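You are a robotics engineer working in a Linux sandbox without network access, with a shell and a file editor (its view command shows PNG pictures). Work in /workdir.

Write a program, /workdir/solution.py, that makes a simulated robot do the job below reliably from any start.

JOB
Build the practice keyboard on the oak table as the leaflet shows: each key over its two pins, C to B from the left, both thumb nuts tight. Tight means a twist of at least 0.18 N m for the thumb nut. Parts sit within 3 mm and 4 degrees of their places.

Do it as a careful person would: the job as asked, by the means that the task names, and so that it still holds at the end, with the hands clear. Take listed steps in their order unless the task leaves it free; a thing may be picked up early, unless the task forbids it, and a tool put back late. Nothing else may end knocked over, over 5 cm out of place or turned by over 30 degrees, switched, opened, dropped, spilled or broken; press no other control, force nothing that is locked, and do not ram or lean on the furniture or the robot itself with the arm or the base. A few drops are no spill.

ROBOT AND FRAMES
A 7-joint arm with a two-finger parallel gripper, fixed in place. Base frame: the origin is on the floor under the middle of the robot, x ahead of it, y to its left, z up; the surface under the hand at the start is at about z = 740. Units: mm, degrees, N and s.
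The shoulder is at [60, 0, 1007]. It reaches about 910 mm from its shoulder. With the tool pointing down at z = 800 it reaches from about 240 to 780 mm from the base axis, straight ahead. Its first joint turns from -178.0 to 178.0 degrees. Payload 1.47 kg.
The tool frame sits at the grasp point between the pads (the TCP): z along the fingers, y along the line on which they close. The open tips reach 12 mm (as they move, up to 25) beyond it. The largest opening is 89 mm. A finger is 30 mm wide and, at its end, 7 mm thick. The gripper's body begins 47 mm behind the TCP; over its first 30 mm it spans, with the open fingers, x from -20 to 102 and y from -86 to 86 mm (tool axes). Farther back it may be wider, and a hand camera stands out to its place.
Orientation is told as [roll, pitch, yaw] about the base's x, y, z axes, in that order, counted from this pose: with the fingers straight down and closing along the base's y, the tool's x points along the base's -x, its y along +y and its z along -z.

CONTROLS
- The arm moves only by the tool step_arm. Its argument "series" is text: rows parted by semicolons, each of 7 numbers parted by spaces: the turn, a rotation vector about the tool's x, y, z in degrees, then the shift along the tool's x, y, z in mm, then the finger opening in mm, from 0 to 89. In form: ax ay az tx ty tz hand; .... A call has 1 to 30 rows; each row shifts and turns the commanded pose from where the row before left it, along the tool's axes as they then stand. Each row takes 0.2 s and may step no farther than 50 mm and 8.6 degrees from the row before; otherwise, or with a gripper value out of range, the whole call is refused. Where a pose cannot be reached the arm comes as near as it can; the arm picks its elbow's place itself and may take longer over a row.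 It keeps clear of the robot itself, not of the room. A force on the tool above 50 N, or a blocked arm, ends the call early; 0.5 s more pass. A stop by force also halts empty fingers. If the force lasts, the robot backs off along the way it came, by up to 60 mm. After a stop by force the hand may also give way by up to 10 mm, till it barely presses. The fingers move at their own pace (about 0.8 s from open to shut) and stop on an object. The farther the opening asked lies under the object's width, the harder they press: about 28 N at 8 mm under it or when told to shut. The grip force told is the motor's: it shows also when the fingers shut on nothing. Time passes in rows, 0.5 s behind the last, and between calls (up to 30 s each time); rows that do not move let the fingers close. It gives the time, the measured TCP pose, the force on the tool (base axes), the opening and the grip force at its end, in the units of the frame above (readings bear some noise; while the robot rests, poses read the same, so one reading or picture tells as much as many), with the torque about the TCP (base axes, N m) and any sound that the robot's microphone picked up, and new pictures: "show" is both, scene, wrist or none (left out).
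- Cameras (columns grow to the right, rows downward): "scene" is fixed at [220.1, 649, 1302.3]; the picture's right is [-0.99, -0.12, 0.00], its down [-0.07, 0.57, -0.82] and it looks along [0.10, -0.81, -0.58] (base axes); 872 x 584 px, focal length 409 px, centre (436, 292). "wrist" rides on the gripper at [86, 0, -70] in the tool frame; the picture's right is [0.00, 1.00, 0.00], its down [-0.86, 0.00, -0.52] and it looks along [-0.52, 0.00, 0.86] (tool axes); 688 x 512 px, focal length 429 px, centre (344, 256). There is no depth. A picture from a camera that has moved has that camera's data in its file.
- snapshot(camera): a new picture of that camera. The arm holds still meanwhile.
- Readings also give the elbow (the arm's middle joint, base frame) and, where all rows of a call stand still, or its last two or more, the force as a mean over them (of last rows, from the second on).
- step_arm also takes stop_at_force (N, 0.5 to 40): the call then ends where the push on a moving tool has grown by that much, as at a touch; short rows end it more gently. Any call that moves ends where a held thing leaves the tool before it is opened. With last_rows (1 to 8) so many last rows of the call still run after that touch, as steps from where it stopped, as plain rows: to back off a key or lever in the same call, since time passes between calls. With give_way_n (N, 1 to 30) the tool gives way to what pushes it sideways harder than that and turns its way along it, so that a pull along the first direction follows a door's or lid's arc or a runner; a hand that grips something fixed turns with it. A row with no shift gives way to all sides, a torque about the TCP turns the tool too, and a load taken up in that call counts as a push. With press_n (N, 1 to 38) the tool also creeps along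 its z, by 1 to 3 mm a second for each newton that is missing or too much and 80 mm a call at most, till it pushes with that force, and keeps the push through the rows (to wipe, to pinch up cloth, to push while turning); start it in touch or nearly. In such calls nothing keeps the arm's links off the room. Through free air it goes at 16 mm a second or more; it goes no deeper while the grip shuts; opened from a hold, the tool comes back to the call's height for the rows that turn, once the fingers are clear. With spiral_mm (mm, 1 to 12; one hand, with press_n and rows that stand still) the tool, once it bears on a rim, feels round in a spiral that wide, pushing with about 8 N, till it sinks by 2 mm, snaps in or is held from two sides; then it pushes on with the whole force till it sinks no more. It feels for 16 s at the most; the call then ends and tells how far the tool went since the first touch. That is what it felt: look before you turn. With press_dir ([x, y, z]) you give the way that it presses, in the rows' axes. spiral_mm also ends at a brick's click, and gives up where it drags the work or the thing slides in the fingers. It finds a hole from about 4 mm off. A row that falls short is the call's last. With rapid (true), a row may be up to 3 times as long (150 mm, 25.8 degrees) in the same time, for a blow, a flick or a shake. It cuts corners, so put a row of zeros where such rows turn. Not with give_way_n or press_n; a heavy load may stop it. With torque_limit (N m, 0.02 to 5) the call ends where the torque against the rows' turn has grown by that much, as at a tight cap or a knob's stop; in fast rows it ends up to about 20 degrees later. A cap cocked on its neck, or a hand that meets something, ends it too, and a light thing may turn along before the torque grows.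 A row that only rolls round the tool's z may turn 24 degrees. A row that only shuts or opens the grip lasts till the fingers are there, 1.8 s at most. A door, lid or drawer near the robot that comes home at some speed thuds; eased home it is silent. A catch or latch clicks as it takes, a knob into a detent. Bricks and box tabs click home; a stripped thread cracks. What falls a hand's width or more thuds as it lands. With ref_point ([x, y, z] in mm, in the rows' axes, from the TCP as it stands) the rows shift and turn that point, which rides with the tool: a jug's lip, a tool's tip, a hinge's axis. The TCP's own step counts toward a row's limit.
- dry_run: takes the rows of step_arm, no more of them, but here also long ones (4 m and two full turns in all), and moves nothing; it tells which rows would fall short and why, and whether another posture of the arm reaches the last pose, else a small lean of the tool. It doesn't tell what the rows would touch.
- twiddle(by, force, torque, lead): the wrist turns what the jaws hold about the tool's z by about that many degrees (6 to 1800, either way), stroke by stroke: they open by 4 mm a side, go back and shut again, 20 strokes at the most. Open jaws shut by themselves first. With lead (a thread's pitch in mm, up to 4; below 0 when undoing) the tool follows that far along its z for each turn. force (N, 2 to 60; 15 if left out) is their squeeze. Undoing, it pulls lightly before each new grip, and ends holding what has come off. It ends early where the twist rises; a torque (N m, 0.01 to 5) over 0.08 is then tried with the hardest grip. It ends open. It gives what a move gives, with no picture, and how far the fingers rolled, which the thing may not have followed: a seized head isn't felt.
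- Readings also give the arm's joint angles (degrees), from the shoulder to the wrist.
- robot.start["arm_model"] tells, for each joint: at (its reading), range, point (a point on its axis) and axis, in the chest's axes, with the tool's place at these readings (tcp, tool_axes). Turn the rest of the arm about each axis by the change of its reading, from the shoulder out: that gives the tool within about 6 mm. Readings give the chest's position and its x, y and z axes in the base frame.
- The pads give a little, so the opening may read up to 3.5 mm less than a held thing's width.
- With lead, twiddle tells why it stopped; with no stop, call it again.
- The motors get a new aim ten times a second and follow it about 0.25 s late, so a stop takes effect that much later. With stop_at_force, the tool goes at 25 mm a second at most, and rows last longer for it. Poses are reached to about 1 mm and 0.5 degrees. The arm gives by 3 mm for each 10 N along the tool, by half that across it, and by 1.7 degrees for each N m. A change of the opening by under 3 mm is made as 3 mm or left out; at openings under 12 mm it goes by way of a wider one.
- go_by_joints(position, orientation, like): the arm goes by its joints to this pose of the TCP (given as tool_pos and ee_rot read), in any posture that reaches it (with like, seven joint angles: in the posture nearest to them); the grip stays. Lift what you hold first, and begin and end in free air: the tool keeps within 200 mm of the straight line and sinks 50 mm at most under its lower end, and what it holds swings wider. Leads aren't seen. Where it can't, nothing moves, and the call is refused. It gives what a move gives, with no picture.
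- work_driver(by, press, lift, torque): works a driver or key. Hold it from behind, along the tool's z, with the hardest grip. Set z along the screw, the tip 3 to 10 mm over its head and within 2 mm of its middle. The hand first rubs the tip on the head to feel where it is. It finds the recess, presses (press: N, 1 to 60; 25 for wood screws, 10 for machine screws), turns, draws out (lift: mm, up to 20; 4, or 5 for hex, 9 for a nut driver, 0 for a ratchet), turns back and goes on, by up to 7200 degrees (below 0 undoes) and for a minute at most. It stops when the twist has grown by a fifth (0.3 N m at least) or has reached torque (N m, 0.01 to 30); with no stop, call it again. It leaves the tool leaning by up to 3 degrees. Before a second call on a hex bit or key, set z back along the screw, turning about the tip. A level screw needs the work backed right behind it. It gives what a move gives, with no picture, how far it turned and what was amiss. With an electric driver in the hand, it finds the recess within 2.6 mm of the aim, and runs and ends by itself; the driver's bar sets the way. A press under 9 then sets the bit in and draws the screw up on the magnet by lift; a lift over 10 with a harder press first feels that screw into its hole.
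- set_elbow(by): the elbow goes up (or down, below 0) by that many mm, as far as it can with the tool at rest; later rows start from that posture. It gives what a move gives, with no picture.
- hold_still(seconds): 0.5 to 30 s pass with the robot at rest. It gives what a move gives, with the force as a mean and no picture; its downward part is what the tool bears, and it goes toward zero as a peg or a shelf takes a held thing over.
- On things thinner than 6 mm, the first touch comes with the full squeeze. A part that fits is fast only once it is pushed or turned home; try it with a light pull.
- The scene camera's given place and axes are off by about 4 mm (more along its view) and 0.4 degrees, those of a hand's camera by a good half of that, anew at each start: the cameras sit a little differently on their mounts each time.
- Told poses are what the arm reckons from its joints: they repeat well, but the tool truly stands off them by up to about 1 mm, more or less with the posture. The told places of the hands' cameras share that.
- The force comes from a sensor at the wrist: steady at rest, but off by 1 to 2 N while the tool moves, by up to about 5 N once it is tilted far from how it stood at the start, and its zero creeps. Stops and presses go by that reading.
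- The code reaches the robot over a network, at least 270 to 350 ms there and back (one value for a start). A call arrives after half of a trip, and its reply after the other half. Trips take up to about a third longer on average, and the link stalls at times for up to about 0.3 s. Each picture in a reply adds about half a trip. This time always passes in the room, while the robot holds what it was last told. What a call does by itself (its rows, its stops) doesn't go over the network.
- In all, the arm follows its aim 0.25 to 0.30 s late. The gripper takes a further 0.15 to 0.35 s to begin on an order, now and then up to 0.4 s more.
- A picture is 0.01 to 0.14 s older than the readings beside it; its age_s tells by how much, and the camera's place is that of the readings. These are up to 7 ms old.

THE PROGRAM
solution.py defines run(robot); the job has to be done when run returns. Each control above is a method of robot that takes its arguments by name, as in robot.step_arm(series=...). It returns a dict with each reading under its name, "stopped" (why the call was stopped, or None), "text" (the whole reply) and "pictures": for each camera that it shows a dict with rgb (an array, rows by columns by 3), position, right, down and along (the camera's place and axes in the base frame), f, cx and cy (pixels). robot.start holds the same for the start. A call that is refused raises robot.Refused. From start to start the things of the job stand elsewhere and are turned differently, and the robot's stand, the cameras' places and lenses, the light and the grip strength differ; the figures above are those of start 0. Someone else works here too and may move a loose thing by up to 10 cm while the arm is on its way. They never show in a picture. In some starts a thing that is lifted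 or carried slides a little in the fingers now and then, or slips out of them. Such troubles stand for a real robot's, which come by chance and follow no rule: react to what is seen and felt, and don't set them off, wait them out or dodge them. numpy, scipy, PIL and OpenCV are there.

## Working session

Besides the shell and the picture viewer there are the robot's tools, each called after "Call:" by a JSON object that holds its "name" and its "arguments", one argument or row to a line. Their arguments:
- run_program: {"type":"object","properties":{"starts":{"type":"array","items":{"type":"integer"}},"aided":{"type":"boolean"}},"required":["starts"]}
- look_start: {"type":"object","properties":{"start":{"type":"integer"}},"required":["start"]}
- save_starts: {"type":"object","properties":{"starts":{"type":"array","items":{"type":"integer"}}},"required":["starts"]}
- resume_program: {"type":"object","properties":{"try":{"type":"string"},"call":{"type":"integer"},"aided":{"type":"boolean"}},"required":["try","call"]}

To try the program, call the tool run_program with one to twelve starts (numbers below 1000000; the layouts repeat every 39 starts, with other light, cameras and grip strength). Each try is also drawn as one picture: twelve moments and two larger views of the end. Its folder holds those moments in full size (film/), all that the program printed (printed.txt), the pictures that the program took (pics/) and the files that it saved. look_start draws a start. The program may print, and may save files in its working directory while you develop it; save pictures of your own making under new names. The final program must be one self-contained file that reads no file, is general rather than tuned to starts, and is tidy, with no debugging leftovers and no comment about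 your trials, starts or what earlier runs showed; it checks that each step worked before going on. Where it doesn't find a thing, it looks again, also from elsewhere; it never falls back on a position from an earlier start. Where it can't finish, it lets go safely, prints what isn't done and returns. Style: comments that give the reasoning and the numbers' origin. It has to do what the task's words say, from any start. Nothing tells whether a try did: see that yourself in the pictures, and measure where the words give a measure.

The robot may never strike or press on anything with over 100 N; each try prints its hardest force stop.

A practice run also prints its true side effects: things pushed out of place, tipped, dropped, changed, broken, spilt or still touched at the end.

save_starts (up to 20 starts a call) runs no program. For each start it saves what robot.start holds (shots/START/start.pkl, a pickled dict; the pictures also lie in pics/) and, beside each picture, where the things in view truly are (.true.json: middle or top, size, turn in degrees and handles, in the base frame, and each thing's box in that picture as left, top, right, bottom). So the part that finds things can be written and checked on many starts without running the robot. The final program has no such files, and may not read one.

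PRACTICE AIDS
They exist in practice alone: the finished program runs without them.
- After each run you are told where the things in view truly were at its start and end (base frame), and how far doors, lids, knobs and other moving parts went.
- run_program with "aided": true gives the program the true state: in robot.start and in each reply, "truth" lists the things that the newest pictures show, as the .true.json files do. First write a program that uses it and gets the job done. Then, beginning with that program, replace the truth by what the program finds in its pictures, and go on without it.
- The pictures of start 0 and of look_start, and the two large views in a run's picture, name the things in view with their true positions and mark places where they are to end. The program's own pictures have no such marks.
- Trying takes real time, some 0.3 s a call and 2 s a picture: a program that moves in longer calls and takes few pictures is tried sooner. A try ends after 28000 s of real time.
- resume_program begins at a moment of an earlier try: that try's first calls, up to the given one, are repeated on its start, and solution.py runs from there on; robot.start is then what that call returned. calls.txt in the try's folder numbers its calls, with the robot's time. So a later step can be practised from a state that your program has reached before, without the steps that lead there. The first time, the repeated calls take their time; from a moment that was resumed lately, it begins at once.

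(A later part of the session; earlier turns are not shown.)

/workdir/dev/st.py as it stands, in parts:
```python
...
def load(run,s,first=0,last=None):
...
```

View /workdir/view/ends72.png

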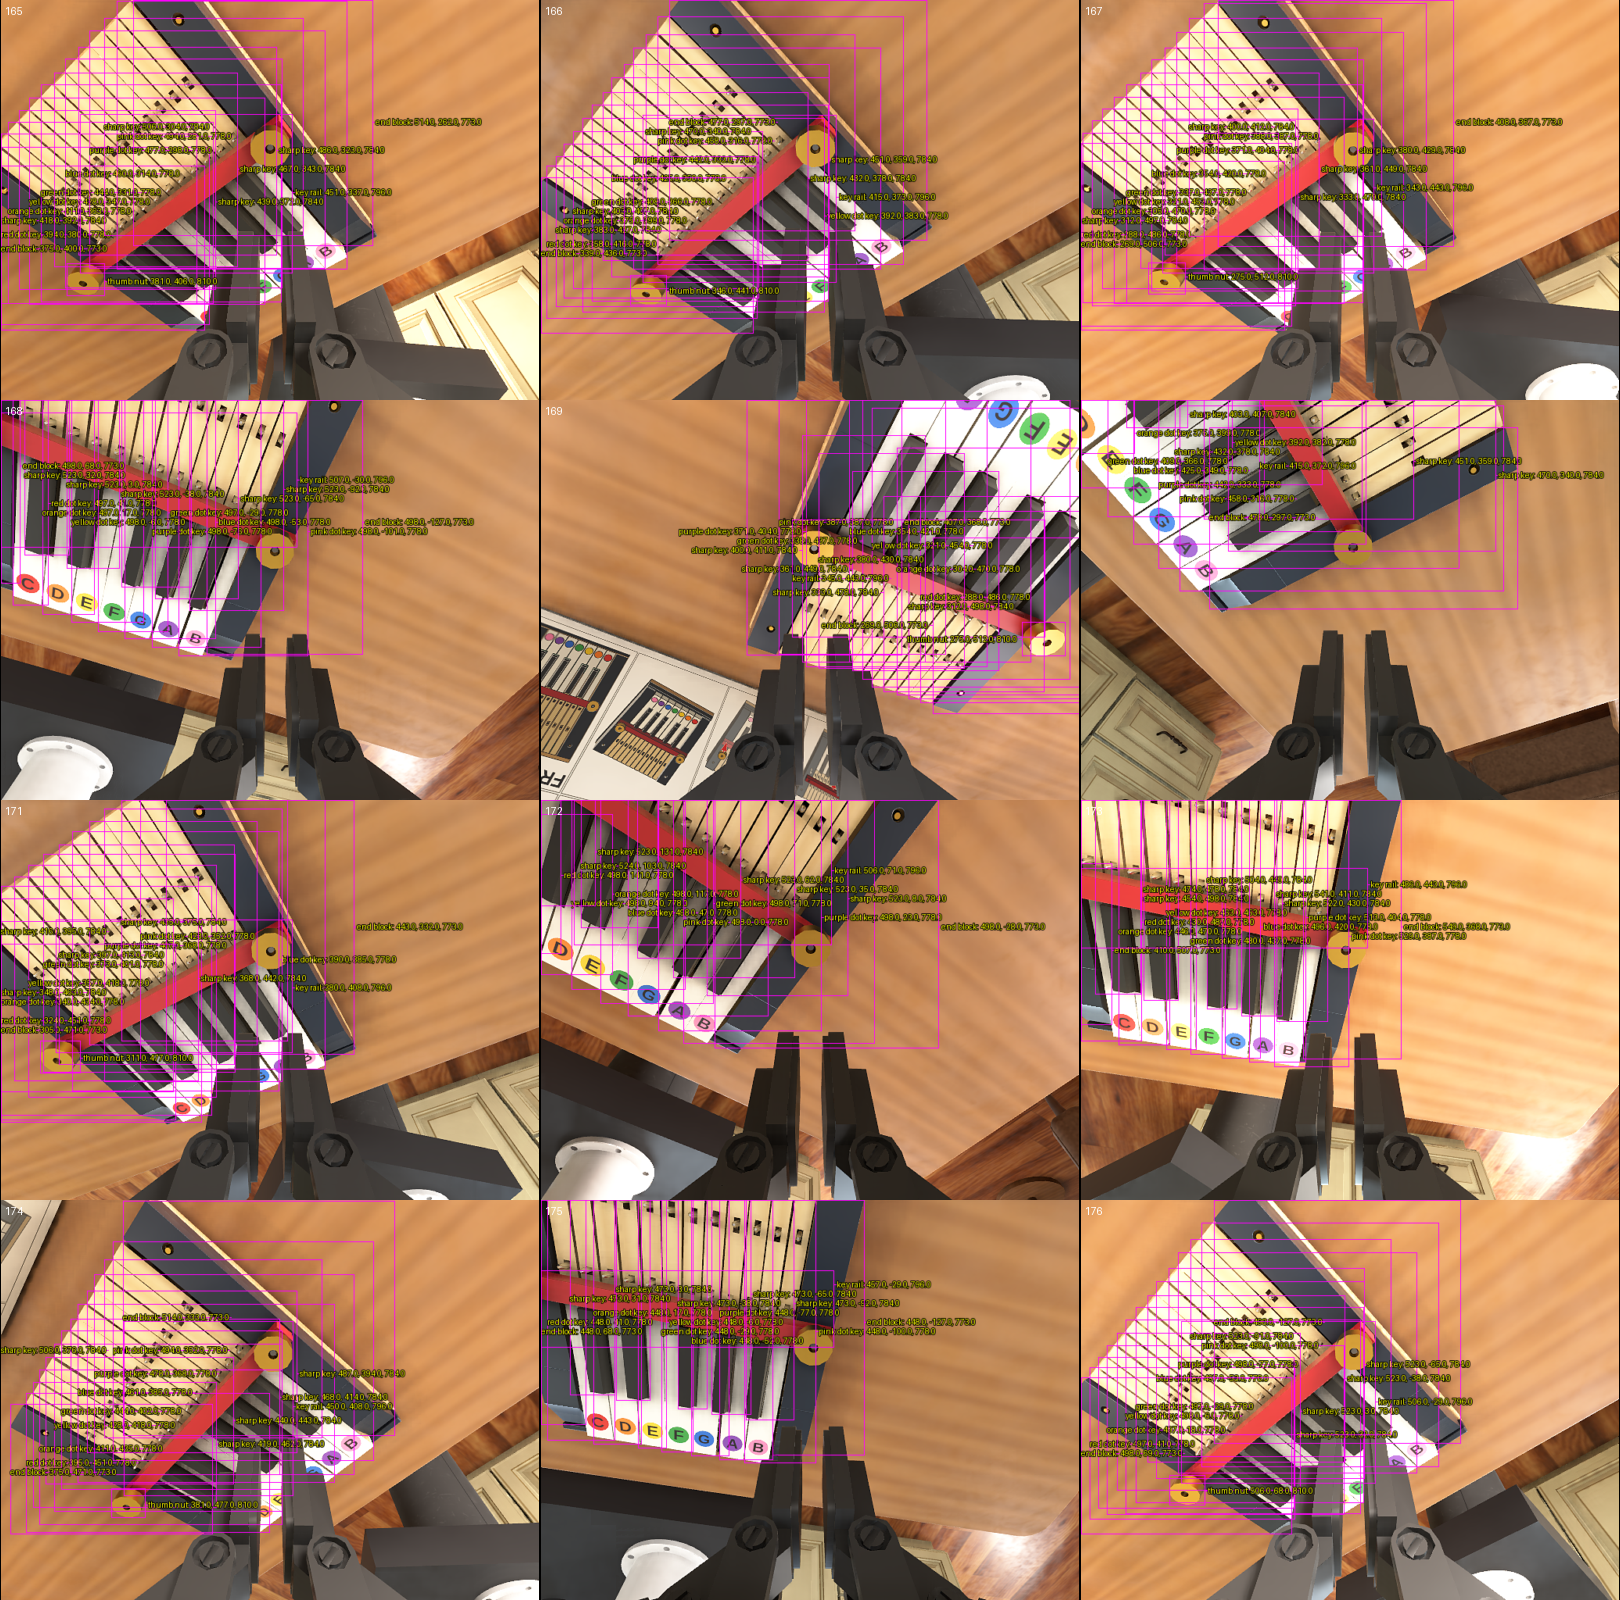

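```bash
cd /workdir; python - <<'EOF'
from PIL import Image, ImageDraw
import glob,json,numpy as np
rows=[]
for s in range(165,177):
    P=sorted(glob.glob(f'runs/072_start{s}/pics/*wrist.png'),key=lambda f:int(f.split('/')[-1].split('_')[0]))[1:]
    hi=[(int(f.split('/')[-1].split('_')[0]),f) for f in P if json.load(open(f[:-3]+'json'))['position'][2]>1080]
    groups=[]
    for n,f in hi:
        if groups and n-groups[-1][-1][0]<8: groups[-1].append((n,f))
        else: groups.append([(n,f)])
    print(s,[(g[0][0],len(g)) for g in groups])
    if s in (170,173,174): rows+=[(s,g[0][0],g[min(1,len(g)-1)][1]) for g in groups[1:]]
W,H=344,256;im=Image.new('RGB',(W*5,H*((len(rows)+4)//5)))
for k,(s,n,f) in enumerate(rows):
    c=Image.open(f).resize((W,H));ImageDraw.Draw(c).text((4,4),f'{s} #{n}',fill='cyan');im.paste(c,(W*(k%5),H*(k//5)))
im.save('view/mid72.png')
EOF
```

```text
165 [(4, 10), (79, 4), (234, 4), (430, 4)]
166 [(4, 10), (51, 4)]
167 [(3, 11), (42, 9), (241, 4)]
168 [(3, 10), (222, 4), (297, 4)]
169 [(5, 11), (42, 9), (211, 4), (262, 4)]
170 [(4, 10), (51, 4), (235, 4), (380, 4), (401, 13), (494, 4)]
171 [(4, 11), (220, 4)]
172 [(3, 10), (81, 4)]
173 [(3, 11), (194, 4), (243, 4), (262, 4), (285, 4), (453, 4), (475, 4), (499, 4), (562, 4), (586, 4), (627, 4)]
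174 [(4, 10), (111, 4), (135, 13), (236, 4), (280, 4), (349, 4), (541, 4)]
175 [(4, 12), (143, 4)]
176 [(4, 10), (363, 4), (412, 4)]
```

View /workdir/view/mid72.png

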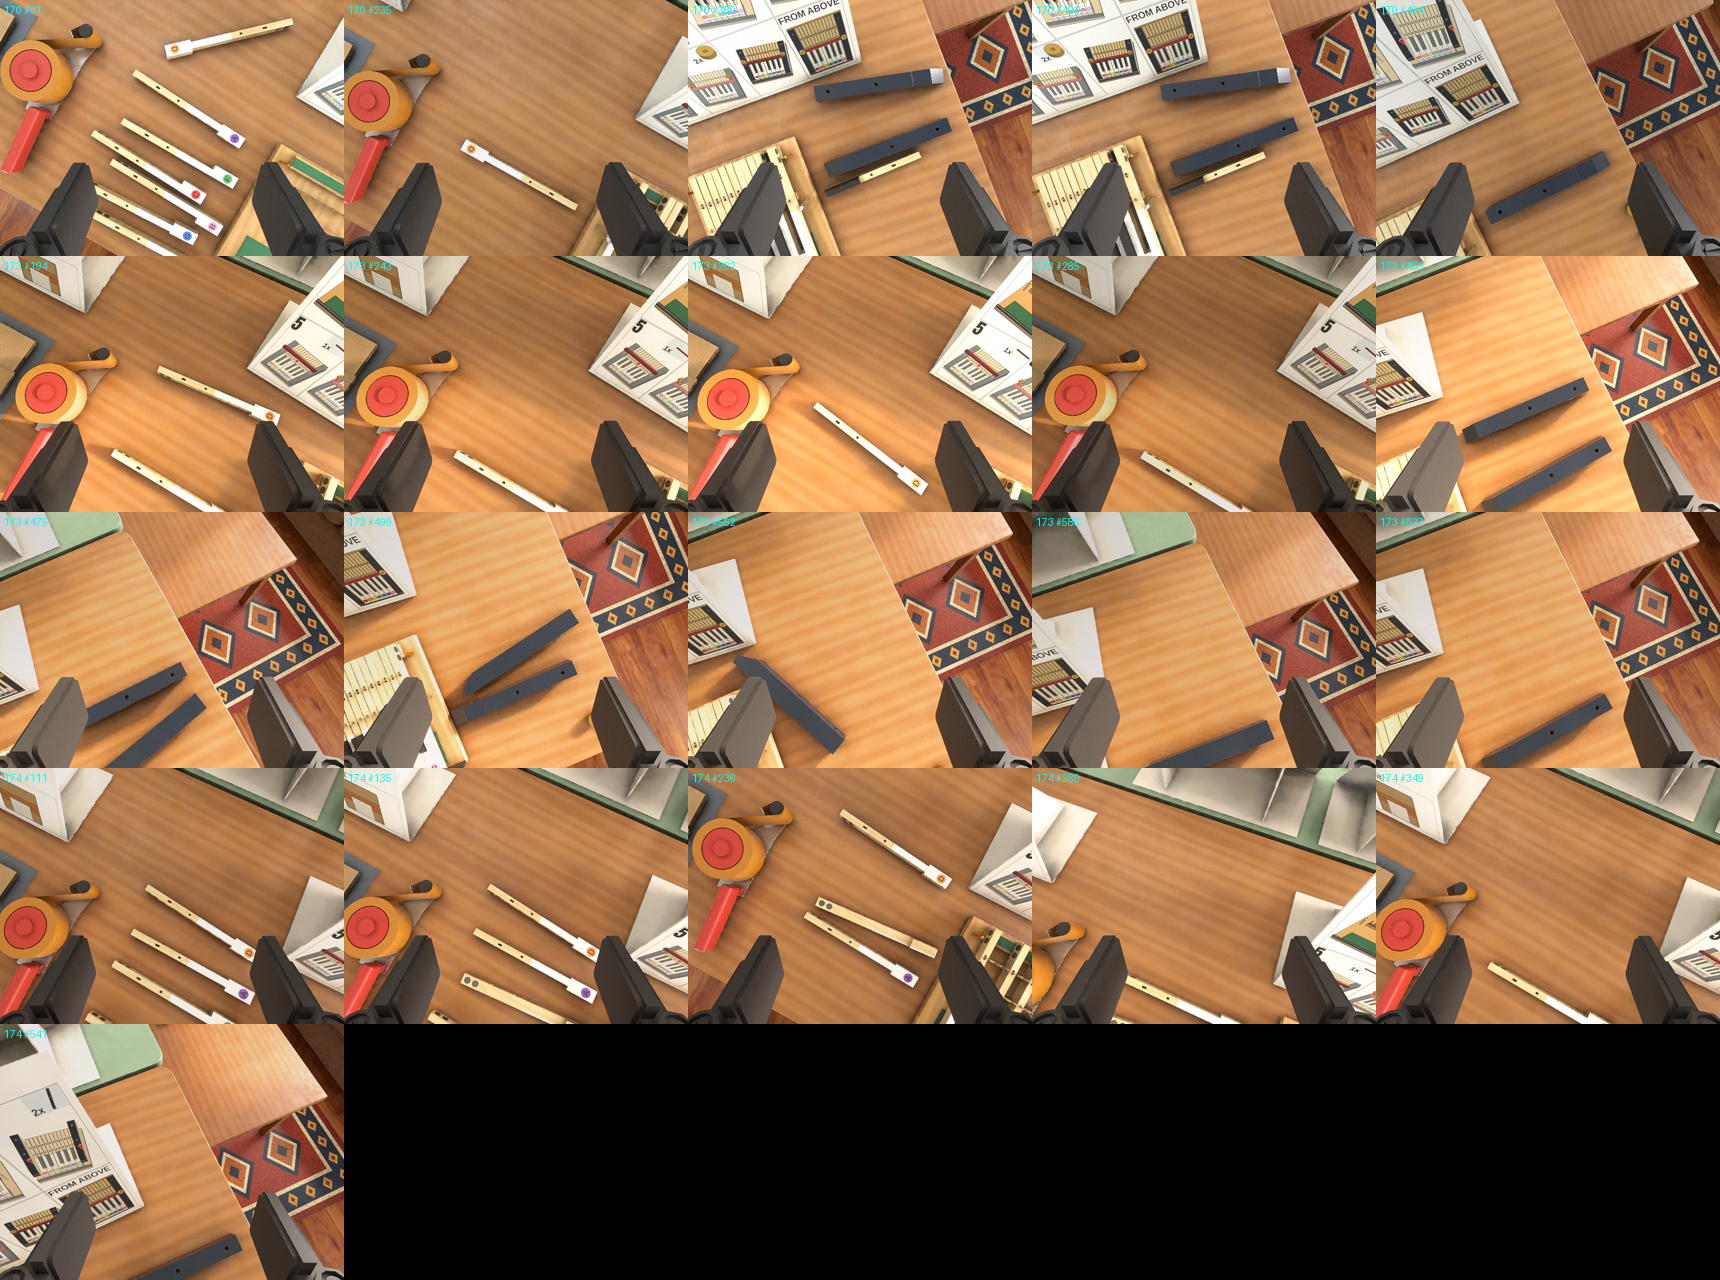

